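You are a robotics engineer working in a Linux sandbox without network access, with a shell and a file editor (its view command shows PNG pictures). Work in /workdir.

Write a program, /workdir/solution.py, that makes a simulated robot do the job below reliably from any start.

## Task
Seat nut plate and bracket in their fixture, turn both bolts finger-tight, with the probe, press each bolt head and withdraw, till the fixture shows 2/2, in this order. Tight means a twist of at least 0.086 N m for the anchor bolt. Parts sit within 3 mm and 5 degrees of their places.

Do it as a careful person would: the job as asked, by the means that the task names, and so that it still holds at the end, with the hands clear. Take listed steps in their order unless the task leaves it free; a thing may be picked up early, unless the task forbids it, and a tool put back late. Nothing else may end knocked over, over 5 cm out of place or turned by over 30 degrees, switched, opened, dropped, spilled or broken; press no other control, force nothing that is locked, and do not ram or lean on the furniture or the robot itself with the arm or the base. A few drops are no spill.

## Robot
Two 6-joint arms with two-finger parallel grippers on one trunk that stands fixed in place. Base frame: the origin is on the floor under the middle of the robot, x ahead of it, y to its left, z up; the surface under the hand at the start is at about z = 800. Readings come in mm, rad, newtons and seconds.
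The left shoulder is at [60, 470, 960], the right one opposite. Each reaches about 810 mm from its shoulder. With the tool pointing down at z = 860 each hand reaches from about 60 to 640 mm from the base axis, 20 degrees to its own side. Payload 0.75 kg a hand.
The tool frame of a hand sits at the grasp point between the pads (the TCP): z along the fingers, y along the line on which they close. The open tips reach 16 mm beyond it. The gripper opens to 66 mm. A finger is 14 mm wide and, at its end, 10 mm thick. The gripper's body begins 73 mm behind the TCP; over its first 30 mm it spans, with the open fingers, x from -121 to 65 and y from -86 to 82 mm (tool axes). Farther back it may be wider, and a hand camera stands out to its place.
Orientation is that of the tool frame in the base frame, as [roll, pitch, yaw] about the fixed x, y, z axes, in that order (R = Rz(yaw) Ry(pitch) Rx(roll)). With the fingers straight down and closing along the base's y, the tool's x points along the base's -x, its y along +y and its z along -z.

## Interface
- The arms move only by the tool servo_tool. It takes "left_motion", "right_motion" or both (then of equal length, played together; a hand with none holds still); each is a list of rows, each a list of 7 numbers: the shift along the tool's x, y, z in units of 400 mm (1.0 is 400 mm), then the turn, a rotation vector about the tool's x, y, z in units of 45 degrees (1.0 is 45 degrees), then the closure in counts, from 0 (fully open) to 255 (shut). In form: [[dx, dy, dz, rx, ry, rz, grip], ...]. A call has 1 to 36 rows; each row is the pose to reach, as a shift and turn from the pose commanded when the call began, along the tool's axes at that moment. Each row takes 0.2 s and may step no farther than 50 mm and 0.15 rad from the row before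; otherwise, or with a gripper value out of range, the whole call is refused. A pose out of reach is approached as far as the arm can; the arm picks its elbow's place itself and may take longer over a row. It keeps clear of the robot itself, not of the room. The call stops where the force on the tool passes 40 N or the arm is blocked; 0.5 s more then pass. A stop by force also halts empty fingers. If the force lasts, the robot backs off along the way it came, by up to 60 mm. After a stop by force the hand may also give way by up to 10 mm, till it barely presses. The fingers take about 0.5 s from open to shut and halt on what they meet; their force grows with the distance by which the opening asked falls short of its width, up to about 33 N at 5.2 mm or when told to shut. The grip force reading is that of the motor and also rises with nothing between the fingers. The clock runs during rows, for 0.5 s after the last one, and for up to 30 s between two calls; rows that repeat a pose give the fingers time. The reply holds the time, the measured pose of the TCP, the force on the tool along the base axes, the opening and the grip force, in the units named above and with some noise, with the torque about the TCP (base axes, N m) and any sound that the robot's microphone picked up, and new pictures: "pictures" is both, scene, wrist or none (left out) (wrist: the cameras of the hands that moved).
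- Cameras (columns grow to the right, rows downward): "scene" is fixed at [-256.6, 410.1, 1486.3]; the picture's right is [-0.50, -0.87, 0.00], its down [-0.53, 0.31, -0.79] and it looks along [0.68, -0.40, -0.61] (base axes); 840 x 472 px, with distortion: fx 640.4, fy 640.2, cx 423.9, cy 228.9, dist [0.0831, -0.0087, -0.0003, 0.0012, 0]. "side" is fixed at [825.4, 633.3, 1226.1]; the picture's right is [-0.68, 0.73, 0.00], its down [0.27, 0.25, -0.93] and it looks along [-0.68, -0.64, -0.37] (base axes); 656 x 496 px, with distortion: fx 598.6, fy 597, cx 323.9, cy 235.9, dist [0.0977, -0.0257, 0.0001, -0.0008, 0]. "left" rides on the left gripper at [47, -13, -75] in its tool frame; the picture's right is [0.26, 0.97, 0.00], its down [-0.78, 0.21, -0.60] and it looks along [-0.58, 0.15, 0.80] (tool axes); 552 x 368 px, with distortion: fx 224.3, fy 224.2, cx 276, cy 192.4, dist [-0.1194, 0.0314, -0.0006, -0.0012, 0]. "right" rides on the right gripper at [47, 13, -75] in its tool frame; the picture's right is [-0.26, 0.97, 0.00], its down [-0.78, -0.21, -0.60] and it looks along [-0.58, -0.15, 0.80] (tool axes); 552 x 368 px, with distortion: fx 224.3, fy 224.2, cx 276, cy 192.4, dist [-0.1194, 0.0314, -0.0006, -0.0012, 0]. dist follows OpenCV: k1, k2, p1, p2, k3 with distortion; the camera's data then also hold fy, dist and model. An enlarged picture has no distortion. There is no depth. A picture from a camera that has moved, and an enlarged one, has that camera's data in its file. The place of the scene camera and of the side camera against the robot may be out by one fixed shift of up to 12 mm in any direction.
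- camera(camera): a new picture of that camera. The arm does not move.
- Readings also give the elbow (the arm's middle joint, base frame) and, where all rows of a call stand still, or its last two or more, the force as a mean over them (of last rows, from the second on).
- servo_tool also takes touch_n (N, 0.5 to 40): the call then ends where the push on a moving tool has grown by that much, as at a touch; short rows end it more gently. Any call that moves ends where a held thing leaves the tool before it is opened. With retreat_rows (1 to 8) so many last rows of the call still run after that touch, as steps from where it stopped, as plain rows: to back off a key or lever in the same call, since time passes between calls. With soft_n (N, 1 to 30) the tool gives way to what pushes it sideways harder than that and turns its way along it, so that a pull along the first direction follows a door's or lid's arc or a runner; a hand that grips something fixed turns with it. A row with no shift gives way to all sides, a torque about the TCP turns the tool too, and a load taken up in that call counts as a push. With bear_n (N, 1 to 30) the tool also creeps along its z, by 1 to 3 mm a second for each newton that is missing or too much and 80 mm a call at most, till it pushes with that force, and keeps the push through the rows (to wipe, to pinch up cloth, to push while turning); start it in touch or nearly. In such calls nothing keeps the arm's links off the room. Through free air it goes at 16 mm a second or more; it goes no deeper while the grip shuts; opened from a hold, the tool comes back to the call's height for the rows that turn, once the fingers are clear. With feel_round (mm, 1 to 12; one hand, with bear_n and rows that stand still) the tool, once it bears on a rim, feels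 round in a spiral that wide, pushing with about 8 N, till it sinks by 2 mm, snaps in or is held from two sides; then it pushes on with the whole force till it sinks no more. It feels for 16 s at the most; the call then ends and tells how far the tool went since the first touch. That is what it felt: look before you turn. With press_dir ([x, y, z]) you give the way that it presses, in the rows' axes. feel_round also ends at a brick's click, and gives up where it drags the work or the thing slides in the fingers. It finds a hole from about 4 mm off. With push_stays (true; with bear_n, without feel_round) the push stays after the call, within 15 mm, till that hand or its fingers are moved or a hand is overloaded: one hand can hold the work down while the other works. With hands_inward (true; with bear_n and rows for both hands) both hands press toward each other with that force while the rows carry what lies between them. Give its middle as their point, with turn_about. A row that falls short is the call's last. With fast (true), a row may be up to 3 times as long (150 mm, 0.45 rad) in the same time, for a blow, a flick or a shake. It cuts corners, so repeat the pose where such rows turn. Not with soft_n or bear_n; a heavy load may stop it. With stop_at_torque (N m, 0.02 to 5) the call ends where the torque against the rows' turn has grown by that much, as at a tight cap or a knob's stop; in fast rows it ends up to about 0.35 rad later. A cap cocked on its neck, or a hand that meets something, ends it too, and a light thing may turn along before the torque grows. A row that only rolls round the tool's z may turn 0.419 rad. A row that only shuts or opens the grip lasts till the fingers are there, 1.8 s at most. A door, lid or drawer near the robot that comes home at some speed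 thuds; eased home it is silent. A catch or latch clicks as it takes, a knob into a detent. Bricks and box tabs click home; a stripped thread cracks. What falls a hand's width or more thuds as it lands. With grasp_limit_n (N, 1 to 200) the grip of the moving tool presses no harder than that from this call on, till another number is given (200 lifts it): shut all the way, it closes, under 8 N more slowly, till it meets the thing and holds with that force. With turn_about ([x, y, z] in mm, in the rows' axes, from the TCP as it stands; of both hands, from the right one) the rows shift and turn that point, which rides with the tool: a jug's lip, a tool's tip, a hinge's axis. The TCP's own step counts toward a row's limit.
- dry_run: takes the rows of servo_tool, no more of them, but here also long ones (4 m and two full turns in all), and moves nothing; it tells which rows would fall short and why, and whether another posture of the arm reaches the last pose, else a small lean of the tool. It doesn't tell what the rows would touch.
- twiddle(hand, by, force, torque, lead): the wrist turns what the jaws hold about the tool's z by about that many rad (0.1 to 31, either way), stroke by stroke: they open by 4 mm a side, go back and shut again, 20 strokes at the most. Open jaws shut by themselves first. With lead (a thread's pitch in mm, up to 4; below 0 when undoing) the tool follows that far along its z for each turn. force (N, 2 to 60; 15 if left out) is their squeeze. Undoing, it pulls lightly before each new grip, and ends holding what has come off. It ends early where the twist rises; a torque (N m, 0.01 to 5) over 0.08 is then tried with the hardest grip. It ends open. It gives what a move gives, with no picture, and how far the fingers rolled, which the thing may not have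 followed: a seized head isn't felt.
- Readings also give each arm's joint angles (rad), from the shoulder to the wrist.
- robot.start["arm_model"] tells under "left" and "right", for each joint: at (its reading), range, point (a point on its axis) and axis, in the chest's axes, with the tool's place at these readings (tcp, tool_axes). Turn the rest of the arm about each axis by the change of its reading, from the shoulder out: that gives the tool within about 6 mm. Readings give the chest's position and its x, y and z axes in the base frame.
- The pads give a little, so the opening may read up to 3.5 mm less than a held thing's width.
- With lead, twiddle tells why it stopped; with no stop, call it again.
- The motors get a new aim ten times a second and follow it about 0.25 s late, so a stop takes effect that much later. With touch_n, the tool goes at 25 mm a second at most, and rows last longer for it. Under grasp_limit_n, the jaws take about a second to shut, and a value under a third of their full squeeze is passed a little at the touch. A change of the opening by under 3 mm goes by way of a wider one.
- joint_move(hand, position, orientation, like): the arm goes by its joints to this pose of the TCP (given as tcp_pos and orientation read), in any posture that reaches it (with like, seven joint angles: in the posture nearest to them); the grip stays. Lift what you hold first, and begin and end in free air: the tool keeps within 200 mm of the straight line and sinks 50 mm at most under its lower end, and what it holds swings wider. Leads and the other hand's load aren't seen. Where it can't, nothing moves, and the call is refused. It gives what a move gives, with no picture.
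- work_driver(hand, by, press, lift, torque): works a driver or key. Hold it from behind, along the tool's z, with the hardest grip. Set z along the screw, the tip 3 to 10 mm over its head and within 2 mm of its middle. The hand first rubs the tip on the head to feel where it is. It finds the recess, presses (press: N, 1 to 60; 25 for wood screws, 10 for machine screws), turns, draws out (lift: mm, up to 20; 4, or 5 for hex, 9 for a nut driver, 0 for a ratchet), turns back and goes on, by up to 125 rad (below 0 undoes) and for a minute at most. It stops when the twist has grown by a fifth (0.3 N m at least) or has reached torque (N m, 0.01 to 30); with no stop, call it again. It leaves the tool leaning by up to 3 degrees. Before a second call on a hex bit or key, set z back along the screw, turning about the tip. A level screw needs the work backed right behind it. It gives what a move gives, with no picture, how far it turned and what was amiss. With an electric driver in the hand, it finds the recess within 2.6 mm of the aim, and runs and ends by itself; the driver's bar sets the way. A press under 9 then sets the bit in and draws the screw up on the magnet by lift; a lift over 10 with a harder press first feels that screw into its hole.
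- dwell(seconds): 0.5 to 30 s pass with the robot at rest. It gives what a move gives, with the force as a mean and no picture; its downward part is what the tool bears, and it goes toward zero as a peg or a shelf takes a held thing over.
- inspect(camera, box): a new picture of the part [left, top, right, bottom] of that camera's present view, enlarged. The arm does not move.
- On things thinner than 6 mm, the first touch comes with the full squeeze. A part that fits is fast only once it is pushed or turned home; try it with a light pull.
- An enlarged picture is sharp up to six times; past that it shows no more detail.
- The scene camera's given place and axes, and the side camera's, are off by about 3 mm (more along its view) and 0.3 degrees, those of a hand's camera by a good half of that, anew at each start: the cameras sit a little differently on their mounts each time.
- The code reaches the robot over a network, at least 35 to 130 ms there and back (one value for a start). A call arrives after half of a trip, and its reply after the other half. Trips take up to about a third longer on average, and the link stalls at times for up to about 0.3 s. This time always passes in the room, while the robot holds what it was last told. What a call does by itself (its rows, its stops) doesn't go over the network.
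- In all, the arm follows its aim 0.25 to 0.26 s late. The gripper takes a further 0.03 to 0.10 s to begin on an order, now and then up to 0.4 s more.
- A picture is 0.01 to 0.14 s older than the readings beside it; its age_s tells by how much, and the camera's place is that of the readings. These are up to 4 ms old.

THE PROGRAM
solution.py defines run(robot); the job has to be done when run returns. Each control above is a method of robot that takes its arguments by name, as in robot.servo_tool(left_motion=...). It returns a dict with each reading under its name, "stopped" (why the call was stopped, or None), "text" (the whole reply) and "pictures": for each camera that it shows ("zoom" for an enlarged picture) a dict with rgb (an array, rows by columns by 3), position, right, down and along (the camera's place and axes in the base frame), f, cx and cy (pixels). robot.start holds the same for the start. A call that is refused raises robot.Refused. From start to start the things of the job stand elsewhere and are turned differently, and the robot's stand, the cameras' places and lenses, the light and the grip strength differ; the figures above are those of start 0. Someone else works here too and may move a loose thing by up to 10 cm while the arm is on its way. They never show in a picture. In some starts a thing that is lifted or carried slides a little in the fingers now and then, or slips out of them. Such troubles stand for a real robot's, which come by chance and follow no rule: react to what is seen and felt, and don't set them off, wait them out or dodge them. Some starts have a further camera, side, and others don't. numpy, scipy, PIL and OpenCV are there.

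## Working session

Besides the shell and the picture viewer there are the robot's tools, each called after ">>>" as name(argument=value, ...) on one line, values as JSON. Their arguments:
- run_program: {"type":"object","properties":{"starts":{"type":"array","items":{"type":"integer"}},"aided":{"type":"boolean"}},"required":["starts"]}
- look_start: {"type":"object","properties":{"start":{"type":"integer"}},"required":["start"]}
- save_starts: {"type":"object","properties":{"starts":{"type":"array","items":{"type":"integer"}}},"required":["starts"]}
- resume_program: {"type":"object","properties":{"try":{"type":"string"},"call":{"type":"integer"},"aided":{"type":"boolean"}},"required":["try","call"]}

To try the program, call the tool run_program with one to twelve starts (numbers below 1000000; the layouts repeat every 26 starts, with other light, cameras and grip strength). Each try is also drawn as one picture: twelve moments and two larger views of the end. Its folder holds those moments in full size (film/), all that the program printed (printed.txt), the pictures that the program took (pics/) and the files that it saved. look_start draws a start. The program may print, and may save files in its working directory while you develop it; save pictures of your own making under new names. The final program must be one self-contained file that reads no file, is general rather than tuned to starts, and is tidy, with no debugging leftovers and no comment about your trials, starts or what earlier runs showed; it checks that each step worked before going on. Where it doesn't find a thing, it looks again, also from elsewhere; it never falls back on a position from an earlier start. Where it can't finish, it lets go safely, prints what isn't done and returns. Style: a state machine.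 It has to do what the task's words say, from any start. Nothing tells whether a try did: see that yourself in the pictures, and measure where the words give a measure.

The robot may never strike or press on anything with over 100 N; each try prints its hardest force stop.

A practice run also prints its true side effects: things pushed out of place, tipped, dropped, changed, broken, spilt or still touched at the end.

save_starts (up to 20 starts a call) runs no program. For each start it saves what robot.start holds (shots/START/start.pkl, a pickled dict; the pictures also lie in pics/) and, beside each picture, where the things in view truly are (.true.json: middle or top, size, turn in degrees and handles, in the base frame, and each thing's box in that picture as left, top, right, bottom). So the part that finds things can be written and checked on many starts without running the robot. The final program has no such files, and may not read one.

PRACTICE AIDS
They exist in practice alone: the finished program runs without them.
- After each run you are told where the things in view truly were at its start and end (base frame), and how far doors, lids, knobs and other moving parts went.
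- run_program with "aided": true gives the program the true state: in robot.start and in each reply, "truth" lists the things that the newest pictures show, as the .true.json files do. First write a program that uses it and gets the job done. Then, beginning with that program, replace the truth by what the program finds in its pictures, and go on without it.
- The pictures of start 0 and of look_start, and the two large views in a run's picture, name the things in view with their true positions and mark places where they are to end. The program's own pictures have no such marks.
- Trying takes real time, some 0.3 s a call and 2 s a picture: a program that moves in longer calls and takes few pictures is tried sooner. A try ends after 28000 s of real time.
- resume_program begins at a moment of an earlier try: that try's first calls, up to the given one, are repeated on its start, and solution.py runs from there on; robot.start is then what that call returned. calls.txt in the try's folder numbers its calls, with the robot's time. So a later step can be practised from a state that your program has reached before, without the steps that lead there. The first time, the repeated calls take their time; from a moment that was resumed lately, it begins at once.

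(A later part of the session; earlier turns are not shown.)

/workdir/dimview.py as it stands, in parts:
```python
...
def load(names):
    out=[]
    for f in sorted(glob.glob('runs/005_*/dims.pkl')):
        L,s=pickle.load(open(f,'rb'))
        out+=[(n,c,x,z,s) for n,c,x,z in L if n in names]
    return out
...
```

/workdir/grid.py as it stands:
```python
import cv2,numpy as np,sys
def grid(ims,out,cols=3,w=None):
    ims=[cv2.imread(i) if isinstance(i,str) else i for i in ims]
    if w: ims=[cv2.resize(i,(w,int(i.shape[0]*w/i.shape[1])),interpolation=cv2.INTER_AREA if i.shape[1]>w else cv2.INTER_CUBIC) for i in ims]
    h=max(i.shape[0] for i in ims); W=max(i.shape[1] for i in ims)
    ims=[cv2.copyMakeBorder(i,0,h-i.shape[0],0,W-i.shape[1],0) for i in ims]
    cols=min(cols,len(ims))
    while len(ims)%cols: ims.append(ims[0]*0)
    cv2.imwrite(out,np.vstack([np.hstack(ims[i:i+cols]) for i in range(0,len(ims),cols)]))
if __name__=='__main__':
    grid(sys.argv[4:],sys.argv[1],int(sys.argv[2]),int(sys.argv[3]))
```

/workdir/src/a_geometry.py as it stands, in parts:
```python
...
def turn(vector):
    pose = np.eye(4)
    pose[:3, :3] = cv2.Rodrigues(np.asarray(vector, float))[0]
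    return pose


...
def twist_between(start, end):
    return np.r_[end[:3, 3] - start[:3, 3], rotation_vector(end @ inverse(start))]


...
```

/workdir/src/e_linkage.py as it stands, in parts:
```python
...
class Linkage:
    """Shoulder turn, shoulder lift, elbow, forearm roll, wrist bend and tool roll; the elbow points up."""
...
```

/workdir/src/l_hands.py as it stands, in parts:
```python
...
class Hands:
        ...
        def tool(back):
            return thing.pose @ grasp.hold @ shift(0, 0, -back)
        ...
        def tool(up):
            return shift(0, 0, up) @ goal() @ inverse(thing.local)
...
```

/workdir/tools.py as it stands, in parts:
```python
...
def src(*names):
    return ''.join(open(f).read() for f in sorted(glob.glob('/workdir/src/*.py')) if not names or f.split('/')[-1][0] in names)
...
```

>>> run_program(starts=[4,10,22], aided=true)

```text
start 4: the program ran to its end; ended at 326 s after 248 calls; force stops 0; side effects: none; picture: runs/015_start4/film.png
truly, at the start (base frame, mm): nut plate middle [286.0, 319.0, 807.0], turned -140.0 degrees; anchor bracket middle [422.0, 347.0, 819.0], turned -121.0 degrees; anchor bolt middle [349.0, -42.0, 813.0], turned 124.0 degrees; anchor bolt middle [249.0, -2.0, 813.0], turned 80.0 degrees; probe middle [465.0, -19.0, 890.0], turned -140.0 degrees; bracket fixture middle [358.0, 90.0, 844.0], turned -90.0 degrees; bolt block middle [305.0, -100.0, 811.0], turned -90.0 degrees; right nest clamp middle [605.0, -151.0, 882.0], turned to 0.0 degrees (shut 0.0, open 100.0); shop rag middle [373.0, -342.0, 801.0]; right bench drawer middle [390.0, 50.0, 677.0], slid to 0.0 (shut 0.0, open 330.0); left nest clamp middle [605.0, 331.0, 882.0], turned to 0.0 degrees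 (shut 0.0, open 100.0); seat pan middle [630.0, 90.0, 843.0], turned -90.0 degrees
truly, at the end (base frame, mm): nut plate middle [286.0, 319.0, 807.0], turned -140.0 degrees; anchor bracket middle [422.0, 347.0, 819.0], turned -121.0 degrees; anchor bolt middle [349.0, -42.0, 813.0], turned 124.0 degrees; anchor bolt middle [249.0, -2.0, 813.0], turned 80.0 degrees; probe middle [465.0, -19.0, 890.0], turned -140.0 degrees; bracket fixture middle [358.0, 90.0, 844.0], turned -90.0 degrees; bolt block middle [305.0, -100.0, 811.0], turned -90.0 degrees; right nest clamp middle [605.0, -151.0, 882.0], turned to 0.0 degrees (shut 0.0, open 100.0); right bench drawer middle [390.0, 50.0, 677.0], slid to 0.0 (shut 0.0, open 330.0); seat pan middle [630.0, 90.0, 843.0], turned -90.0 degrees; shop rag middle [373.0, -342.0, 801.0]; flange bolt middle [545.0, 515.0, 826.0], turned -44.0 degrees; alignment pin middle [545.0, 435.0, 827.0], turned -90.0 degrees; alignment pin middle [545.0, 400.0, 827.0], turned -70.0 degrees; left nest clamp middle [605.0, 331.0, 882.0], turned to 0.0 degrees (shut 0.0, open 100.0); bolt tray middle [580.0, 560.0, 818.0], turned -90.0 degrees
truly, parts that move: right nest clamp turns from 0 (shut) to 100 (open) degrees: 0 at the start, 0 to 0 on the way, 0 at the end; right bench drawer slides from 0 (shut) to 330 (open) mm: 0 at the start, 0 to 0 on the way, 0 at the end; left nest clamp turns from 0 (shut) to 100 (open) degrees: 0 at the start, 0 to 0 on the way, 0 at the end

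start 10: the program ran to its end; ended at 300 s after 248 calls; force stops 0; side effects: none; picture: runs/015_start10/film.png
truly, at the start (base frame, mm): nut plate middle [332.0, 404.0, 807.0], turned 28.0 degrees; anchor bracket middle [448.0, 494.0, 819.0], turned -98.0 degrees; anchor bolt middle [462.0, 229.0, 813.0], turned 103.0 degrees; anchor bolt middle [366.0, 96.0, 813.0], turned -75.0 degrees; probe middle [307.0, -63.0, 890.0], turned -99.0 degrees; bracket fixture middle [358.0, 240.0, 844.0], turned -90.0 degrees; shop rag middle [373.0, -192.0, 801.0]; left nest clamp middle [605.0, 481.0, 882.0], turned to 0.0 degrees (shut 0.0, open 100.0); battery charger plug middle [740.0, -280.0, 940.0], turned -90.0 degrees; alignment pin middle [545.0, 550.0, 827.0], turned -70.0 degrees; battery charger middle [660.0, -240.0, 823.0], turned -90.0 degrees; seat pan middle [629.0, 240.0, 843.0], turned -90.0 degrees; bolt block middle [305.0, 50.0, 811.0], turned -90.0 degrees; alignment pin middle [545.0, 585.0, 827.0], turned -90.0 degrees; battery charger cord middle [710.0, -275.0, 828.0]
truly, at the end (base frame, mm): nut plate middle [332.0, 404.0, 807.0], turned 28.0 degrees; anchor bracket middle [448.0, 494.0, 819.0], turned -98.0 degrees; anchor bolt middle [462.0, 229.0, 813.0], turned 103.0 degrees; anchor bolt middle [366.0, 96.0, 813.0], turned -75.0 degrees; probe middle [307.0, -63.0, 890.0], turned -99.0 degrees; bracket fixture middle [358.0, 240.0, 844.0], turned -90.0 degrees; bolt block middle [305.0, 50.0, 811.0], turned -90.0 degrees; right nest clamp middle [605.0, -1.0, 882.0], turned to 0.0 degrees (shut 0.0, open 100.0); shop rag middle [373.0, -192.0, 801.0]; battery pack middle [700.0, -130.0, 826.0], turned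 -90.0 degrees; battery charger middle [660.0, -240.0, 823.0], turned -90.0 degrees; seat pan middle [629.0, 240.0, 843.0], turned -90.0 degrees; left nest clamp middle [605.0, 481.0, 882.0], turned to 0.0 degrees (shut 0.0, open 100.0); alignment pin middle [545.0, 550.0, 827.0], turned -70.0 degrees; alignment pin middle [545.0, 585.0, 827.0], turned -90.0 degrees; flange bolt middle [545.0, 665.0, 826.0], turned -44.0 degrees
truly, parts that move: left nest clamp turns from 0 (shut) to 100 (open) degrees: 0 at the start, 0 to 0 on the way, 0 at the end; right nest clamp turns from 0 (shut) to 100 (open) degrees: 0 at the start, 0 to 0 on the way, 0 at the end

start 22: the program ran to its end; ended at 305 s after 248 calls; force stops 0; side effects: none; picture: runs/015_start22/film.png
truly, at the start (base frame, mm): nut plate middle [260.0, 245.0, 807.0], turned -84.0 degrees; anchor bracket middle [335.0, 411.0, 819.0], turned -80.0 degrees; anchor bolt middle [261.0, -34.0, 813.0], turned -26.0 degrees; anchor bolt middle [396.0, -122.0, 813.0], turned 107.0 degrees; probe middle [472.0, 56.0, 890.0], turned -11.0 degrees; bracket fixture middle [358.0, 140.0, 844.0], turned -90.0 degrees; bolt block middle [305.0, -50.0, 811.0], turned -90.0 degrees; shop rag middle [373.0, -292.0, 801.0]; right nest clamp middle [605.0, -101.0, 882.0], turned to 0.0 degrees (shut 0.0, open 100.0); right bench drawer middle [390.0, 100.0, 677.0], slid to 0.0 (shut 0.0, open 330.0)
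truly, at the end (base frame, mm): nut plate middle [260.0, 245.0, 807.0], turned -84.0 degrees; anchor bracket middle [335.0, 411.0, 819.0], turned -80.0 degrees; anchor bolt middle [261.0, -34.0, 813.0], turned -26.0 degrees; anchor bolt middle [396.0, -122.0, 813.0], turned 107.0 degrees; probe middle [472.0, 56.0, 890.0], turned -11.0 degrees; bracket fixture middle [358.0, 140.0, 844.0], turned -90.0 degrees; bolt block middle [305.0, -50.0, 811.0], turned -90.0 degrees; right nest clamp middle [605.0, -101.0, 882.0], turned to 0.0 degrees (shut 0.0, open 100.0); shop rag middle [373.0, -292.0, 801.0]; seat pan middle [630.0, 140.0, 843.0], turned -90.0 degrees; right bench drawer middle [390.0, 100.0, 677.0], slid to 0.0 (shut 0.0, open 330.0); battery pack middle [700.0, -230.0, 826.0], turned -90.0 degrees; alignment pin middle [545.0, 485.0, 827.0], turned -90.0 degrees; alignment pin middle [545.0, 450.0, 827.0], turned -70.0 degrees; flange bolt middle [545.0, 565.0, 826.0], turned -44.0 degrees; flange bolt middle [545.0, 610.0, 826.0], turned -67.0 degrees
truly, parts that move: right nest clamp turns from 0 (shut) to 100 (open) degrees: 0 at the start, 0 to 0 on the way, 0 at the end; right bench drawer slides from 0 (shut) to 330 (open) mm: 0 at the start, 0 to 0 on the way, 0 at the end; left nest clamp turns from 0 (shut) to 100 (open) degrees: 0 at the start, 0 to 0 on the way, 0 at the end
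```

```bash
cd /workdir && python -c "import matplotlib" 2>&1; cat > hy.py <<'E'
import pickle,numpy as np,cv2
np.set_printoptions(linewidth=200,suppress=True,precision=1)
rows=[]
for s in (4,10,22):
    D=pickle.load(open(f'runs/015_start{s}/D.pkl','rb'))
    for i in range(0,240,40):
        d=D[i:i+40]; c=np.array([x['cmd'] for x in d])*1000; q=np.array([x['q'] for x in d])*1000; t=np.array([x['tau'] for x in d])
        e=c-q; dq=np.diff(q,axis=0,prepend=q[:1]); out=[]
        for j in range(6):
            sg=np.sign(np.diff(c[:,j],prepend=c[0,j])); late=np.arange(40)%10>=7
            up=late&(sg>0); dn=late&(sg<0)
            k=np.polyfit(e[:,j],t[:,j],1); res=t[:,j]-np.polyval(k,e[:,j])
            out.append('%4.1f±%3.1f k%3.0f f%4.2f m%5.2f|'%((e[up,j].mean()-e[dn,j].mean())/2,np.r_[e[up,j]-e[up,j].mean(),e[dn,j]-e[dn,j].mean()].std(),k[0]*1000,(t[up,j].mean()-t[dn,j].mean())/2,(t[up,j].mean()+t[dn,j].mean())/2))
        print(s,d[0]['side'][0],d[0]['reach'],' '.join(out))
        if i<120:
            ims=[]
            for j in range(6):
                im=np.full((200,260,3),255,np.uint8); x=c[:,j]-c[:,j].mean(); y=q[:,j]-q[:,j].mean(); k=110/np.abs(x).max()
                P=np.c_[130+x*k,100-y*k*.8].astype(np.int32); cv2.polylines(im,[P],False,(200,0,0),1,cv2.LINE_AA)
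                for p in P: cv2.circle(im,tuple(p.tolist()),2,(0,0,255),-1)
                cv2.putText(im,f's{s} r{d[0]["reach"]} j{j} +-{np.abs(x).max():.0f}',(3,14),0,.45,(0,0,0)); ims.append(im)
            rows.append(np.hstack(ims))
cv2.imwrite('v/a.png',np.vstack(rows[:5]))
E
python hy.py
```

```text
Traceback (most recent call last):
  File "<string>", line 1, in <module>
    import matplotlib
ModuleNotFoundError: No module named 'matplotlib'
4 l 300  2.2±1.4 k-30 f-0.13 m-0.06| 15.6±1.9 k 22 f0.37 m 0.28|  8.4±1.9 k-429 f-3.77 m-0.06|  1.8±2.2 k 14 f0.10 m 0.02|  3.4±2.0 k320 f1.99 m-0.16|  1.8±3.1 k -1 f-0.01 m 0.02|
4 l 450  1.5±0.8 k-97 f-0.38 m 0.09| 20.5±1.7 k-97 f-2.36 m 0.63|  3.7±2.7 k-190 f-1.27 m 0.13|  1.6±1.4 k-27 f-0.16 m 0.02|  3.6±1.5 k -5 f0.19 m-0.21|  2.8±1.5 k -6 f-0.02 m 0.01|
4 l 570  3.0±1.0 k-88 f-0.42 m 0.02| 28.7±8.8 k-37 f-0.74 m 0.51| 37.3±15.0 k  7 f-0.08 m 0.49|  1.9±1.5 k 16 f0.13 m 0.02| -18.1±8.3 k-28 f-0.79 m 0.40|  4.1±1.2 k -3 f-0.02 m-0.00|
4 r 300 -0.2±1.4 k  0 f-0.16 m-0.01| 12.0±2.8 k 23 f0.31 m 0.27|  5.6±3.2 k-528 f-3.65 m-0.04|  3.4±2.3 k-51 f-0.21 m 0.02|  2.2±1.9 k-447 f-2.37 m-0.22|  1.5±2.3 k -4 f-0.03 m 0.00|
4 r 450  1.4±1.0 k-76 f-0.23 m-0.06| 20.1±1.2 k 26 f0.27 m 0.54|  7.0±2.0 k-501 f-3.87 m 0.13|  4.8±2.3 k-31 f-0.23 m-0.04|  3.1±1.3 k-558 f-3.31 m-0.16|  3.6±0.8 k -6 f-0.03 m 0.00|
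4 r 570  2.5±1.1 k-63 f-0.19 m 0.06| 21.8±8.4 k-15 f-0.30 m 0.61|  1.3±19.6 k-26 f1.55 m 0.13|  1.2±1.9 k-30 f-0.15 m 0.03|  2.3±9.5 k 72 f2.50 m-0.34|  2.7±2.1 k-10 f-0.04 m-0.00|
10 l 300  0.9±1.5 k-32 f-0.19 m 0.07| 16.1±1.5 k 19 f0.33 m 0.40|  7.8±1.5 k-515 f-3.94 m 0.02|  1.6±1.7 k 22 f0.15 m 0.05|  4.6±2.0 k373 f2.03 m-0.25|  2.2±2.7 k -3 f-0.02 m-0.01|
10 l 450  1.0±0.9 k-44 f-0.08 m 0.11| 19.6±2.1 k-93 f-1.85 m 0.52|  5.9±1.5 k-98 f-0.27 m-0.01|  2.1±2.0 k-37 f-0.06 m 0.04|  2.7±2.6 k  2 f0.58 m-0.27|  1.7±2.0 k -5 f-0.02 m-0.00|
10 l 570  2.1±0.7 k-83 f-0.22 m 0.15| 19.4±9.8 k-47 f-1.02 m 0.31| 11.9±26.3 k 21 f-0.02 m 0.00|  1.8±1.3 k  4 f-0.01 m 0.05| -5.6±14.1 k-54 f-0.92 m-0.22|  4.2±2.0 k  0 f-0.00 m 0.01|
10 r 300  0.5±1.6 k-46 f-0.24 m-0.08| 13.0±1.8 k 31 f0.49 m 0.41|  7.5±2.1 k-535 f-4.37 m 0.17|  3.7±2.1 k-62 f-0.28 m-0.08|  2.9±2.7 k-469 f-2.78 m-0.23| -0.8±1.7 k -3 f-0.04 m-0.00|
10 r 450  2.0±1.0 k-109 f-0.25 m 0.00| 20.2±1.2 k 47 f0.74 m 0.56|  8.0±1.8 k-626 f-4.73 m-0.08|  3.6±2.2 k-49 f-0.25 m-0.01|  1.6±2.5 k-578 f-3.71 m-0.30|  2.3±1.8 k -6 f-0.03 m 0.01|
10 r 570  2.4±0.7 k-114 f-0.30 m 0.02| 17.8±6.8 k-27 f-0.83 m-0.18|  1.0±14.1 k 23 f0.61 m-1.03|  1.0±2.1 k-24 f-0.09 m 0.01|  0.5±8.9 k-38 f1.63 m-1.43|  3.9±1.5 k -7 f-0.03 m 0.00|
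22 l 300  0.4±1.1 k-38 f-0.02 m 0.02| 12.4±1.0 k 36 f0.60 m 0.40|  8.3±1.3 k-447 f-3.92 m 0.31|  0.8±1.8 k -0 f-0.01 m 0.01|  3.9±2.4 k342 f1.88 m-0.07|  1.0±1.7 k -3 f-0.01 m-0.01|
22 l 450  1.9±1.4 k-72 f-0.18 m-0.09| 17.4±2.4 k-110 f-1.98 m 0.65|  5.3±2.4 k-174 f-1.03 m 0.60|  1.3±1.6 k-58 f-0.13 m-0.02|  3.1±2.3 k  6 f0.13 m 0.05|  2.9±1.6 k -7 f-0.04 m-0.00|
22 l 570  3.9±1.2 k-58 f-0.24 m-0.03| 29.3±13.0 k-28 f-1.20 m 0.75| 33.8±22.6 k  7 f0.25 m 0.31|  4.0±1.5 k -1 f0.01 m-0.01| -16.0±12.3 k-12 f-0.64 m-0.12|  3.3±2.7 k -1 f-0.01 m 0.01|
22 r 300  1.1±1.5 k-35 f-0.17 m-0.05| 14.0±1.3 k 28 f0.48 m 0.27|  7.6±1.7 k-553 f-4.25 m-0.05|  3.8±2.3 k-50 f-0.24 m 0.00|  1.3±2.1 k-531 f-2.71 m-0.22|  1.9±2.0 k -7 f-0.04 m 0.02|
22 r 450  1.6±0.9 k-39 f-0.12 m-0.02| 19.5±2.1 k 52 f0.85 m 0.43|  5.3±3.0 k-523 f-5.12 m-0.26|  4.2±2.5 k-38 f-0.21 m-0.02|  2.8±2.2 k-328 f-3.91 m-0.35|  1.1±3.2 k -4 f-0.03 m 0.00|
22 r 570  2.1±0.8 k-71 f-0.20 m 0.09| 19.4±4.5 k  8 f0.24 m 1.61| -9.2±19.9 k 70 f1.67 m 1.86|  2.0±1.9 k-22 f-0.10 m 0.00|  5.4±11.5 k-134 f2.30 m 1.54|  3.6±1.1 k-12 f-0.04 m-0.00|
```

View /workdir/v/a.png

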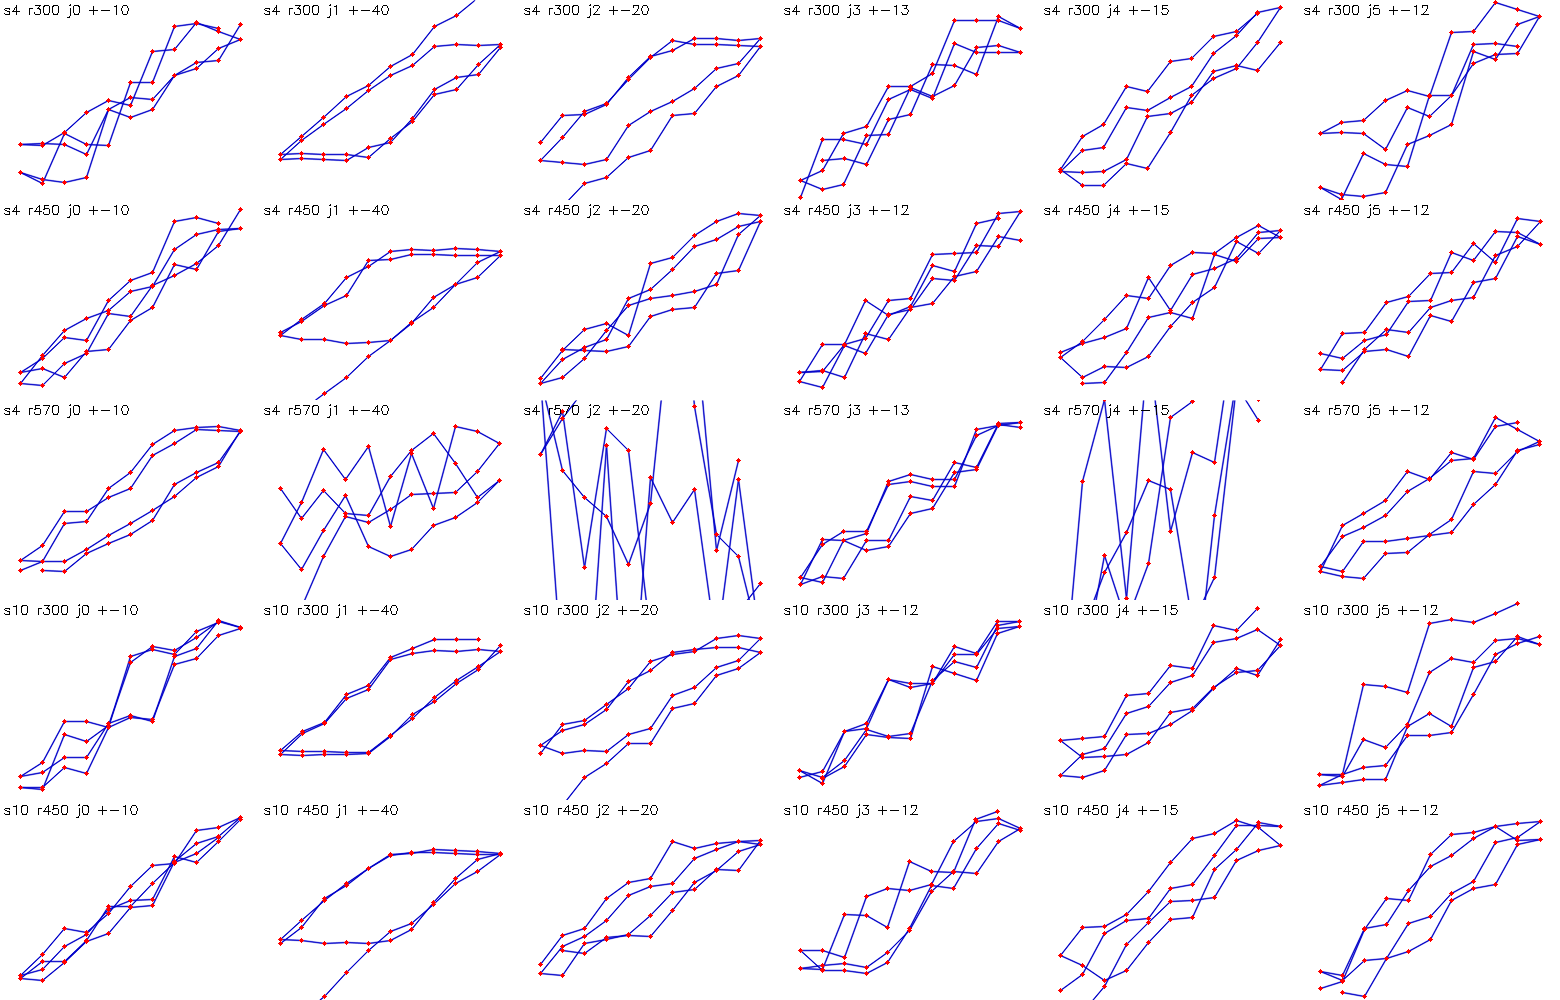

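```bash
cd /workdir && cat > hy2.py <<'E'
import pickle,numpy as np
np.set_printoptions(linewidth=200,suppress=True,precision=1)
D=pickle.load(open('runs/015_start10/D.pkl','rb'))
d=D[:40]; c=np.array([x['cmd'] for x in d])*1000; q=np.array([x['q'] for x in d])*1000; ja=np.delete(np.array([x['ja'] for x in d]),2,1)*1000
print(c[0],q[0],ja[0])
for k in range(8,34): print(k,(c[k]-c[0]).round().astype(int),(q[k]-q[0]).round(1),(ja[k]-q[k]).round(1),np.array(d[k]['F']),np.array(d[k]['M'])*10)
for s in (4,10,22):
  D=pickle.load(open(f'runs/015_start{s}/D.pkl','rb'))
  print(s,np.array([np.delete(x['ja'],2)-x['q'] for x in D if x['reach']<500]).std(0)*1000)
E
python hy2.py
```

```text
[-904.1 -181.9 1922.3    7.3 1407.9 -929.3] [-907.3 -181.3 1915.9    9.7 1413.1 -931.5] [ 906. -182. 1916.   -9. 1414.  930.]
8 [-16 -64  32  20 -24 -20] [-16.  -42.1  31.2  20.7 -22.1 -24.3] [1846.3    0.4   -1.1  -60.4    0.  1911.8] [ 8.6 -9.3  3.4] [1.2 2.2 0. ]
9 [-18 -72  36  22 -27 -22] [-17.5 -50.8  34.7  21.7 -22.4 -25.9] [1849.8    0.1    0.4  -62.4    0.3 1913.4] [  8.7 -10.3   3.5] [ 2.6  2.1 -0.3]
10 [-16 -64  32  20 -24 -20] [-17.1 -51.2  35.8  21.4 -25.3 -25.4] [1849.5    0.6   -0.8  -62.     0.3 1912.9] [ 7.1 -8.8  4.7] [ 3.3  2.3 -0.1]
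11 [-14 -56  28  18 -21 -17] [-15.4 -51.3  35.8  17.7 -25.2 -25.1] [1845.8    0.6   -0.7  -55.4    0.1 1911.6] [-0.9  0.  -1.8] [-1.1 -1.7  0.2]
12 [-12 -48  24  15 -18 -15] [-15.4 -51.3  35.5  17.7 -24.8 -25.1] [1845.8    0.6   -0.4  -55.4   -0.2 1911.6] [ 0.8 -2.6  0.5] [1.9 0.2 0.3]
13 [-10 -40  20  12 -15 -12] [-11.6 -51.3  34.7  13.6 -22.7 -17.5] [1836.9    0.7    0.3  -46.2    0.6 1895. ] [-7.1  7.5 -6.3] [-3.3 -2.   0. ]
14 [ -8 -32  16  10 -12 -10] [-10.6 -43.7  30.6  13.5 -17.6 -15.7] [1835.9    0.     1.5  -46.2   -0.4 1893.2] [-7.2  7.3 -5.6] [-3.  -2.6  0.1]
15 [ -6 -24  12   8  -9  -7] [-11.3 -36.1  28.1  14.1 -17.  -17.6] [1836.6    1.4   -0.   -46.7   -0.1 1895.1] [-5.9  8.7 -5.9] [-2.6 -2.9 -0.4]
16 [ -4 -16   8   5  -6  -5] [ -3.9 -26.4  21.9   7.9 -13.4  -9.2] [1822.2   -0.2   -0.8  -33.5    0.4 1879.7] [-6.5  8.2 -5.8] [-2.4 -2.8  0.2]
17 [-2 -8  4  3 -3 -2] [ -3.  -18.6  18.5   6.8 -10.9  -8.2] [1821.4   -1.1    1.6  -32.4   -1.2 1878.7] [-6.3  8.2 -6.6] [-2.8 -2.4 -0.3]
18 [0 0 0 0 0 0] [  0.2 -12.3  17.1  -0.6 -10.6  -4.8] [1815.1   -0.4    1.   -18.1    0.5 1871.3] [-7.9  8.1 -5.8] [-2.  -2.9  0.3]
19 [ 2  8 -4 -3  3  2] [-0.6 -5.8 13.7  1.2 -6.2 -5.9] [1815.9    0.1   -0.6  -19.8    1.1 1872.4] [-7.   7.8 -4.9] [-2.3 -1.9  0.2]
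20 [0 0 0 0 0 0] [ 0.1 -4.6 11.8  0.1 -3.5 -5. ] [1815.3   -1.1   -0.7  -18.8    0.5 1871.5] [-6.2  6.1 -4.7] [-2.7 -2.4  0.1]
21 [-2 -8  4  3 -3 -2] [-1.8 -5.6 12.4  2.6 -5.  -5.3] [1818.1   -0.1   -1.4  -24.3    1.9 1873.7] [ 0.   0.7 -0.6] [-0.1  0.8 -0.5]
22 [ -4 -16   8   5  -6  -5] [-3.2 -5.3 12.2  7.  -5.7 -8.5] [1821.5   -0.4   -1.2  -32.7    0.7 1878.9] [ 3.9 -3.7  3.3] [ 2.7  3.1 -0.1]
23 [ -6 -24  12   8  -9  -7] [ -2.7  -6.6  16.2   6.1 -11.5  -7.9] [1821.1   -0.1   -0.1  -31.7   -0.6 1878.4] [  8.8 -10.8   4.8] [ 3.1  2.3 -0.5]
24 [ -8 -32  16  10 -12 -10] [ -4.6  -9.4  17.3   6.5 -12.5  -9.8] [1824.9    0.7    0.7  -32.2    0.5 1880.3] [ 7.5 -9.6  2.4] [ 0.5  0.5 -0.3]
25 [-10 -40  20  12 -15 -12] [-11.7 -22.9  24.9  14.  -16.7 -17.3] [1839.1    0.2    0.2  -47.7    1.6 1897.8] [  8.2 -10.    2.9] [2.5 3.3 0. ]
26 [-12 -48  24  15 -18 -15] [-13.6 -26.9  26.9  16.7 -17.8 -20.5] [1840.9    0.2    0.2  -50.4    0.7 1900. ] [ 8.  -9.8  4.3] [3.1 2.3 0. ]
27 [-14 -56  28  18 -21 -17] [-12.8 -38.5  31.3  15.9 -23.8 -19.4] [1840.1   -0.1    0.7  -49.5    1.7 1899.9] [ 8.8 -9.3  4.1] [ 2.5  3.4 -0.1]
28 [-16 -64  32  20 -24 -20] [-19.1 -43.   32.8  21.8 -24.8 -24.6] [1851.4    1.3   -0.7  -62.5    0.7 1911.1] [ 8.5 -9.2  2.8] [ 1.2  2.1 -0.2]
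29 [-18 -72  36  22 -27 -22] [-18.8 -52.3  37.9  22.4 -28.4 -24.3] [1851.1   -0.4   -0.9  -63.1    1.3 1910.8] [ 8.8 -9.1  3.7] [2.9 1.7 0.2]
30 [-16 -64  32  20 -24 -20] [-18.8 -52.7  38.7  22.4 -28.7 -24.4] [1851.2    0.    -1.6  -63.1    1.6 1910.9] [ 4.6 -7.3  2.7] [ 3.   1.2 -0.2]
31 [-14 -56  28  18 -21 -17] [-16.6 -52.4  37.9  17.9 -27.6 -23.3] [1846.9   -0.3   -0.9  -55.5    0.5 1907.8] [-0.3 -0.5 -3.3] [-0.8 -1.6  0.3]
32 [-12 -48  24  15 -18 -15] [-17.2 -52.6  35.   18.8 -21.5 -23. ] [1847.5   -0.1    0.1  -56.5   -0.6 1907.5] [-6.   7.1 -5.6] [-3.3 -1.9  0. ]
33 [-10 -40  20  12 -15 -12] [-11.9 -52.2  34.2  13.6 -21.3 -18.9] [1837.2   -0.5    0.9  -46.3   -0.8 1899.3] [-5.2  6.5 -2.5] [ 1.3 -0.8  0.3]
4 [910.4   0.8   1.   16.6   1.1 786. ]
10 [911.    0.8   1.   26.7   1.  788.7]
22 [909.5   0.8   0.9  17.5   1.  786.3]
```

```bash
cd /workdir && cat > hy2.py <<'E'
import pickle,numpy as np
from tools import src
exec(src(*'ae'))
np.set_printoptions(linewidth=200,suppress=True,precision=1)
L=Linkage(pickle.load(open('shots/10/start.pkl','rb')),'left')
D=pickle.load(open('runs/015_start10/D.pkl','rb'))
for d in (D[:40],D[40:80]):
  c=np.array([x['cmd'] for x in d]); q=np.array([x['q'] for x in d]); R=turn(-Z*c[0,0])[:3,:3]
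  f=lambda a,b:(twist_between(L.tool(a),L.tool(b)).reshape(2,3)@R.T).ravel()*[1,1,1,1000,1000,1000]
  for k in range(10,30): print(k,f(c[0],c[k]),f(q[0],q[k]),f(c[k],q[k])-f(c[0],q[0]))
E
python hy2.py
```

```text
10 [ -6.9  -0.8   9.4  18.8 -56.5   0.5] [ -6.7  -0.8   4.6  20.2 -41.5   4.5] [ 0.1 -0.1 -4.8  1.3 15.   4.2]
11 [ -6.   -0.7   8.3  16.6 -49.4   0.5] [ -6.8  -1.    4.6  16.6 -41.3   6.5] [-0.8 -0.4 -3.7 -0.1  8.1  6.2]
12 [ -5.1  -0.6   7.1  14.3 -42.3   0.4] [ -6.8  -1.    4.7  16.6 -41.3   6.5] [-1.7 -0.4 -2.4  2.2  1.   6.2]
13 [ -4.3  -0.5   6.   12.  -35.2   0.3] [ -7.   -0.7   4.9  12.7 -39.7   3.5] [-2.8 -0.2 -1.1  0.7 -4.5  3.2]
14 [ -3.4  -0.4   4.8   9.7 -28.2   0.2] [ -6.6  -0.4   3.9  12.9 -31.1   2.7] [-3.2 -0.  -0.9  3.3 -3.   2.5]
15 [ -2.5  -0.3   3.6   7.3 -21.1   0.2] [ -5.6  -0.5   2.4  13.5 -25.3   3.8] [-3.1 -0.2 -1.2  6.2 -4.2  3.7]
16 [ -1.7  -0.2   2.4   4.9 -14.1   0.1] [ -4.3   0.4   1.4   7.6 -18.2   3.9] [-2.6  0.6 -1.   2.7 -4.1  3.8]
17 [-0.8 -0.1  1.2  2.5 -7.   0.1] [ -3.5   0.4   0.1   6.6 -11.2   3.9] [-2.6  0.5 -1.1  4.2 -4.2  3.9]
18 [0. 0. 0. 0. 0. 0.] [-2.8 -0.1 -1.4 -0.6 -5.8  5. ] [-2.8 -0.1 -1.4 -0.6 -5.8  5. ]
19 [ 0.8  0.1 -1.2 -2.5  7.  -0.1] [-2.5  0.1 -2.3  1.2  1.6  5. ] [-3.3 -0.  -1.1  3.7 -5.4  5. ]
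20 [0. 0. 0. 0. 0. 0.] [-2.5  0.1 -2.1  0.2  3.6  5. ] [-2.5  0.1 -2.1  0.2  3.6  5. ]
21 [-0.8 -0.1  1.2  2.5 -7.   0.1] [-2.4 -0.  -2.   2.6  1.8  3. ] [-1.6  0.1 -3.2  0.1  8.8  3. ]
22 [ -1.7  -0.2   2.4   4.9 -14.1   0.1] [-2.2  0.5 -2.   7.   1.   4. ] [-0.5  0.7 -4.4  2.1 15.1  4. ]
23 [ -2.5  -0.3   3.6   7.3 -21.1   0.2] [-2.1  0.4 -2.8  6.  -2.   4. ] [ 0.4  0.7 -6.4 -1.3 19.1  3.9]
24 [ -3.4  -0.4   4.8   9.7 -28.2   0.2] [-2.3 -0.1 -2.3  6.4 -4.8  4. ] [ 1.1  0.3 -7.1 -3.3 23.4  3.9]
25 [ -4.3  -0.5   6.   12.  -35.2   0.3] [ -4.1  -0.7  -0.5  13.6 -15.2   2.9] [ 0.1 -0.2 -6.5  1.6 20.   2.8]
26 [ -5.1  -0.6   7.1  14.3 -42.3   0.4] [ -4.6  -0.7   0.1  16.2 -18.4   3.9] [ 0.5 -0.1 -7.   1.9 23.9  3.8]
27 [ -6.   -0.7   8.3  16.6 -49.4   0.5] [ -5.2  -0.6   2.2  15.1 -31.5   3.7] [ 0.8  0.  -6.1 -1.5 17.9  3.4]
28 [ -6.9  -0.8   9.4  18.8 -56.5   0.5] [ -5.6  -1.3   3.1  20.7 -35.7   1.6] [ 1.2 -0.6 -6.3  1.9 20.8  1.4]
29 [ -7.7  -0.8  10.6  21.  -63.6   0.6] [ -6.7  -1.1   4.3  21.1 -43.5   1.4] [ 1.  -0.3 -6.3  0.1 20.1  1.2]
10 [-10.1 -11.  -36.9 -20.8 119.8 -34.4] [ -9.4 -11.5 -38.7 -22.7 128.9 -36.3] [ 0.7 -0.5 -1.8 -2.2  8.9 -2.2]
11 [ -8.7  -9.7 -32.4 -18.2 104.9 -30.2] [ -9.2 -10.6 -38.5 -22.7 128.9 -36.3] [-0.5 -0.9 -6.1 -4.8 23.9 -6.4]
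12 [ -7.3  -8.3 -27.9 -15.5  89.9 -26. ] [ -8.3  -9.6 -38.2 -23.2 125.3 -32.1] [ -1.   -1.3 -10.3  -7.8  35.3  -6.4]
13 [ -5.9  -6.9 -23.3 -12.9  74.9 -21.7] [ -6.8  -8.8 -36.7 -20.9 118.6 -28.9] [ -0.8  -1.9 -13.4  -8.   43.6  -7.5]
14 [ -4.6  -5.5 -18.7 -10.3  59.9 -17.4] [ -5.8  -6.9 -36.  -17.8 112.5 -24.7] [ -1.1  -1.4 -17.3  -7.4  52.4  -7.7]
15 [ -3.4  -4.2 -14.1  -7.7  44.9 -13.1] [ -4.4  -5.7 -33.  -12.   99.7 -21.4] [ -1.   -1.5 -18.9  -4.3  54.7  -8.7]
16 [-2.2 -2.8 -9.4 -5.2 30.  -8.8] [ -2.4  -2.9 -28.5  -8.9  83.3 -11.8] [ -0.2  -0.1 -19.1  -3.7  53.3  -3.4]
17 [-1.1 -1.4 -4.7 -2.6 15.  -4.4] [ -1.4  -2.1 -23.9  -9.2  69.4  -9.3] [ -0.3  -0.7 -19.2  -6.7  54.4  -5.1]
18 [ 0.  0.  0.  0.  0. -0.] [ -1.2  -0.8 -19.4  -4.4  58.4  -2.1] [ -1.2  -0.8 -19.4  -4.4  58.4  -2.2]
19 [  1.    1.4   4.8   2.6 -15.    4.4] [  0.8   0.5 -13.8  -2.5  38.8  -0.6] [ -0.2  -0.9 -18.6  -5.1  53.8  -5. ]
20 [ 0.  0.  0.  0.  0. -0.] [  1.2   0.3 -13.5  -1.   36.2  -0.6] [  1.2   0.3 -13.5  -1.   36.2  -0.6]
21 [-1.1 -1.4 -4.7 -2.6 15.  -4.4] [  0.1   0.1 -14.9  -1.6  39.3  -3.6] [  1.1   1.5 -10.2   1.   24.3   0.6]
22 [-2.2 -2.8 -9.4 -5.2 30.  -8.8] [ -0.5  -2.2 -15.3  -4.3  42.3  -7.6] [ 1.7  0.6 -5.9  0.8 12.3  1. ]
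23 [ -3.4  -4.2 -14.1  -7.7  44.9 -13.1] [ -1.7  -3.5 -15.4 -10.8  47.8 -12.6] [ 1.7  0.6 -1.3 -3.1  2.8  0.4]
24 [ -4.6  -5.5 -18.7 -10.3  59.9 -17.4] [ -3.4  -4.7 -17.3 -11.6  57.7 -15.8] [ 1.3  0.8  1.4 -1.4 -2.3  1.5]
25 [ -5.9  -6.9 -23.3 -12.9  74.9 -21.7] [ -4.4  -6.1 -20.9 -11.4  68.  -22.1] [ 1.5  0.9  2.4  1.2 -7.1 -0.7]
26 [ -7.3  -8.3 -27.9 -15.5  89.9 -26. ] [ -5.9  -7.2 -26.3 -12.6  89.  -25.9] [ 1.4  1.1  1.6  2.6 -1.1 -0.3]
27 [ -8.7  -9.7 -32.4 -18.2 104.9 -30.2] [ -7.3  -8.7 -32.3 -21.7 107.9 -30.3] [ 1.3  0.9  0.1 -3.8  2.9 -0.2]
28 [-10.1 -11.  -36.9 -20.8 119.8 -34.4] [ -8.1  -9.8 -35.9 -20.7 120.9 -34. ] [ 2.   1.2  1.  -0.3  0.9  0. ]
29 [-11.6 -12.4 -41.4 -23.4 134.8 -38.6] [ -9.5 -10.8 -39.  -20.8 129.9 -38.4] [ 2.1  1.5  2.4  2.1 -5.2 -0.4]
```

```bash
cd /workdir && grep -v ' play ' runs/014_start22/log.txt | sed -n '/PLAN bracket/,/PLAN first/p' | cut -c1-170 | head -24; echo; grep -v ' play ' runs/014_start10/log.txt | sed -n '/PLAN bracket/,$p' | cut -c1-170 | grep -v settle; grep -h -A1 'gap asked 0.0' runs/014_start*/log.txt
```

```text
PLAN bracket 1.7632157931040071 left 0.3s lean 0.0
    66 gap asked 19.0 got 19.5
    68 fit bracket sup 0.68 seen 0.72 [ 0.61 -2.4   1.54 -0.01  0.56 -0.58] sd [3.9  3.79 1.05 0.33 0.37 3.23]
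    70 fit bracket sup 0.28 seen 0.66 [0.74 0.24 0.93 0.   0.02 0.06] sd [0.6  0.66 0.81 0.31 0.33 0.31]
    71 settle 1 [-0.42 -0.6  -7.98  0.04  0.12 -0.03] -> [ 0.81 -0.86 -0.27 -0.26 -0.68 -0.11] z 861.0 F [1.2 0.9 5.6]
    79 settle 7 [ 0.85  0.62 -0.4  -0.   -0.13  0.15] -> [-0.16  0.41 -0.3   0.04  0.47  0.15] z 847.0 F [-0.7  1.4  3.6]
    80 fit bracket sup 0.32 seen 0.63 [ 1.73  0.34  1.01 -0.07 -0.04  0.1 ] sd [0.72 0.68 0.77 0.31 0.34 0.32]
    81 settle 1 [-0.23  0.92  0.28  0.05  0.53  0.13] -> [ 0.15  0.31 -0.1   0.05  0.41 -0.08] z 846.8 F [-2.7 -0.2  2.8]
    82 gap asked 0.0 got 0.0
    83 fit bracket sup 0.44 seen 0.44 [ 1.71  0.88 -1.33  2.57  2.15 -0.32] sd [0.88 1.56 1.64 3.98 3.04 3.01]
    85 fit bracket sup 0.32 seen 0.45 [ 0.84 -0.39 -3.93 -2.84  3.55 -0.52] sd [1.33 1.85 1.92 4.99 4.27 4.25]
in hand [ 0.39 -0.05 -0.1   0.4   0.11  0.08]
    87 fit fix sup 0.73 seen 0.23 [-0.52  0.31 -0.15  0.1   0.1  -0.05] sd [1.25 1.44 1.16 0.33 0.33 0.32]
    87 fit bracket sup 0.38 seen 0.43 [ 0.89 -0.61  2.57 -1.43 -5.81  0.17] sd [1.65 2.12 2.17 5.39 4.7  4.7 ]
    89 fit fix sup 0.77 seen 0.28 [ 0.06 -0.22  0.1   0.01  0.04 -0.04] sd [0.4  0.76 0.84 0.27 0.26 0.29]
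    89 fit bracket sup 0.28 seen 0.43 [-0.52  0.65  2.25  3.42 -3.34 -1.15] sd [1.65 2.12 2.17 5.39 4.7  4.7 ]
    93 settle 4 [ 1.26  1.16 -1.98 -0.03 -0.14  0.4 ] -> [-0.17  0.08  0.95  0.08 -0.07  0.22] z 890.8 F [-2.3 -0.1  2.4]
    95 settle 2 [-0.17  0.08 -2.05  0.08 -0.07  0.22] -> [-0.85 -1.58  1.35 -0.06 -0.46 -0.48] z 887.2 F [ 4.3 -6.7 -3.7]
    97 settle 2 [-0.85 -1.58 -1.65 -0.06 -0.46 -0.48] -> [ 0.23 -1.97  3.37 -0.23 -0.45  0.21] z 882.2 F [ 2.3 -1.3  4.1]
    99 settle 2 [ 0.23 -1.97  0.37 -0.23 -0.45  0.21] -> [-0.35 -0.87  2.04  0.07 -0.12  0.09] z 880.7 F [ 7.1 -7.1 -2.1]
    101 settle 2 [-0.35 -0.87 -0.96  0.07 -0.12  0.09] -> [ 0.12 -0.5  -1.32 -0.04 -0.06 -0.43] z 881.1 F [ 0.5  1.  -5. ]
    103 settle 2 [ 0.12 -0.5  -4.32 -0.04 -0.06 -0.43] -> [-0.02  0.46  1.68 -0.05 -0.28  0.6 ] z 874.9 F [-4.7  4.5  2.5]
    103 settle 0 [-0.02  0.46 -1.32 -0.05 -0.28  0.6 ] -> [-0.02  0.46 -1.32 -0.05 -0.28  0.6 ] z 874.9 F [-4.7  4.5  2.5]
    105 settle 2 [-0.02  0.46 -4.32 -0.05 -0.28  0.6 ] -> [ 0.28 -1.46  2.25  0.06 -0.17 -0.56] z 868.4 F [ 9.  -8.3 -3.5]

PLAN bracket 1.9842916933273442 left 0.2s lean 0.0
    60 gap asked 19.0 got 19.2
    62 fit bracket sup 0.66 seen 0.73 [ 2.52 -0.12  1.18 -0.03 -0.03 -0.77] sd [3.85 3.92 0.97 0.35 0.39 3.23]
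    64 fit bracket sup 0.66 seen 0.67 [ 0.1   0.8   0.94  0.01  0.24 -0.02] sd [0.53 0.69 0.83 0.32 0.34 0.31]
    68 fit bracket sup 0.68 seen 0.65 [ 0.11  0.3   0.37 -0.04  0.26 -0.06] sd [0.38 0.57 0.73 0.3  0.31 0.26]
    76 gap asked 0.0 got 2.7
    77 fit bracket sup 0.66 seen 0.45 [ 0.93  0.85  3.08 -0.15 -2.13  0.19] sd [0.86 1.57 1.65 3.99 3.03 3.01]
    79 fit bracket sup 0.68 seen 0.45 [ 0.35  0.22  0.24 -0.2  -0.51  0.07] sd [1.03 1.16 1.3  3.06 3.03 3.02]
in hand [ 0.52  0.87 -1.84 -2.94 -0.32 -0.17]
    80 servo_tool TEXT ['stopped in row 20 (left hand): the held thing left the tool; the commanded pose is now the measured one']
Traceback (most recent call last):
  File "solution.py", line 1125, in run
    try: test(SPY)
         ~~~~^^^^^
  File "solution.py", line 1157, in test
    move(b.bracket,shift(BRACKET_X,0,REST),16.8,[b.fixture])
    ~~~~^^^^^^^^^^^^^^^^^^^^^^^^^^^^^^^^^^^^^^^^^^^^^^^^^^^^
  File "solution.py", line 1153, in move
    H.put(thing,lambda:b.fixture.pose@rel,entry,marks); say('at',tw(twist_between(b.fixture.pose@rel,thing.pose)))
    ~~~~~^^^^^^^^^^^^^^^^^^^^^^^^^^^^^^^^^^^^^^^^^^^^^
  File "solution.py", line 1064, in put
    self.travel(arm, tool(entry + 20))
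    ~~~~~~~~~~~^^^^^^^^^^^^^^^^^^^^^^^
  File "solution.py", line 1023, in travel
    arm.follow(self.planner.route(arm, target), 25 if arm.held else 40)
    ~~~~~~~~~~^^^^^^^^^^^^^^^^^^^^^^^^^^^^^^^^^^^^^^^^^^^^^^^^^^^^^^^^^
  File "solution.py", line 636, in follow
    self.play(self.paced([self.joints, *corners], pace), **options)
    ~~~~~~~~~^^^^^^^^^^^^^^^^^^^^^^^^^^^^^^^^^^^^^^^^^^^^^^^^^^^^^^
  File "solution.py", line 1131, in play
    try: _play(a,path,**k)
         ~~~~~^^^^^^^^^^^^
  File "solution.py", line 621, in play
    raise Setback(f'the {self.side} arm was stopped: {reply["stopped"]}')
<run_path>.Setback: the left arm was stopped: stopped in row 20 (left hand): the held thing left the tool; the commanded pose is now the measured one

    31 gap asked 0.0 got 23.6
    32 fit plate sup 0.81 seen 0.88 [ 0.17  0.19 -0.04  0.99  0.18 -0.42] sd [1.44 1.06 1.63 3.24 3.82 3.01]
--
    76 gap asked 0.0 got 2.7
    77 fit bracket sup 0.66 seen 0.45 [ 0.93  0.85  3.08 -0.15 -2.13  0.19] sd [0.86 1.57 1.65 3.99 3.03 3.01]
--
    36 gap asked 0.0 got 23.5
    37 fit plate sup 0.82 seen 0.85 [ 0.19 -0.07 -0.58  0.61 -0.84 -0.11] sd [0.87 1.57 1.63 4.   3.02 3.01]
--
    82 gap asked 0.0 got 0.0
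    83 fit bracket sup 0.44 seen 0.44 [ 1.71  0.88 -1.33  2.57  2.15 -0.32] sd [0.88 1.56 1.64 3.98 3.04 3.01]
--
    131 gap asked 0.0 got 15.7
    132 fit bolt sup 0.69 seen 0.61 [-0.43 -0.07  1.94 -3.66 -0.02 -2.75] sd [0.98 1.49 1.64 3.87 3.18 3.01]
--
    30 gap asked 0.0 got 23.1
    31 fit plate sup 0.83 seen 0.85 [ 0.3   0.84 -0.46  1.1  -0.08 -0.56] sd [1.31 1.22 1.63 3.46 3.63 3.01]
--
    73 gap asked 0.0 got 2.5
    74 fit bracket sup 0.75 seen 0.45 [ 0.04  0.84  0.82 -1.37  0.74  0.12] sd [1.07 1.43 1.64 3.77 3.3  3.01]
--
    123 gap asked 0.0 got 15.8
    124 fit bolt sup 0.71 seen 0.69 [-0.31  1.19  1.83 -1.99 -1.09 -4.56] sd [0.88 1.57 1.62 3.99 3.04 3.01]
```

```bash
cd /workdir && tail -5 runs/014_start10/calls.txt | cut -c1-300; ls runs/014_start10/film | tail -5; python grid.py v/a.jpg 2 640 runs/014_start10/f079_bracket.jpg runs/014_start4/f080_bracket.jpg runs/014_start4/f126_bolt.jpg runs/014_start4/f149_bolt.jpg; grep -E '^ +(78|79|80) ' runs/014_start10/log.txt | cut -c1-200
```

```text
76 105.6 s servo_tool
77 105.7 s inspect
78 108.1 s servo_tool
79 108.2 s inspect
80 113.9 s servo_tool
07_79s.png
08_84s.png
09_97s.png
10_104s.png
11_114s.png
      78 play 5 go [ 0.  0. 18.] left [ 2.68 -0.01  9.42 -0.17 -1.21  0.02] dq [  0 -31 -19   0  50   0] e [  2 -20  -3  -5   3   4] F [  1   0 -13]
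    79 fit bracket sup 0.68 seen 0.45 [ 0.35  0.22  0.24 -0.2  -0.51  0.07] sd [1.03 1.16 1.3  3.06 3.03 3.02]
    80 servo_tool TEXT ['stopped in row 20 (left hand): the held thing left the tool; the commanded pose is now the measured one']
      80 play 20 go [ -98.48 -249.68   49.86] left [  1.43  -0.56 -32.87  -1.49   0.44   0.66] dq [-655 -137   27  -32  128 -773] e [  14   41   59  -28 -109   14] F [-1  0 -7]
```

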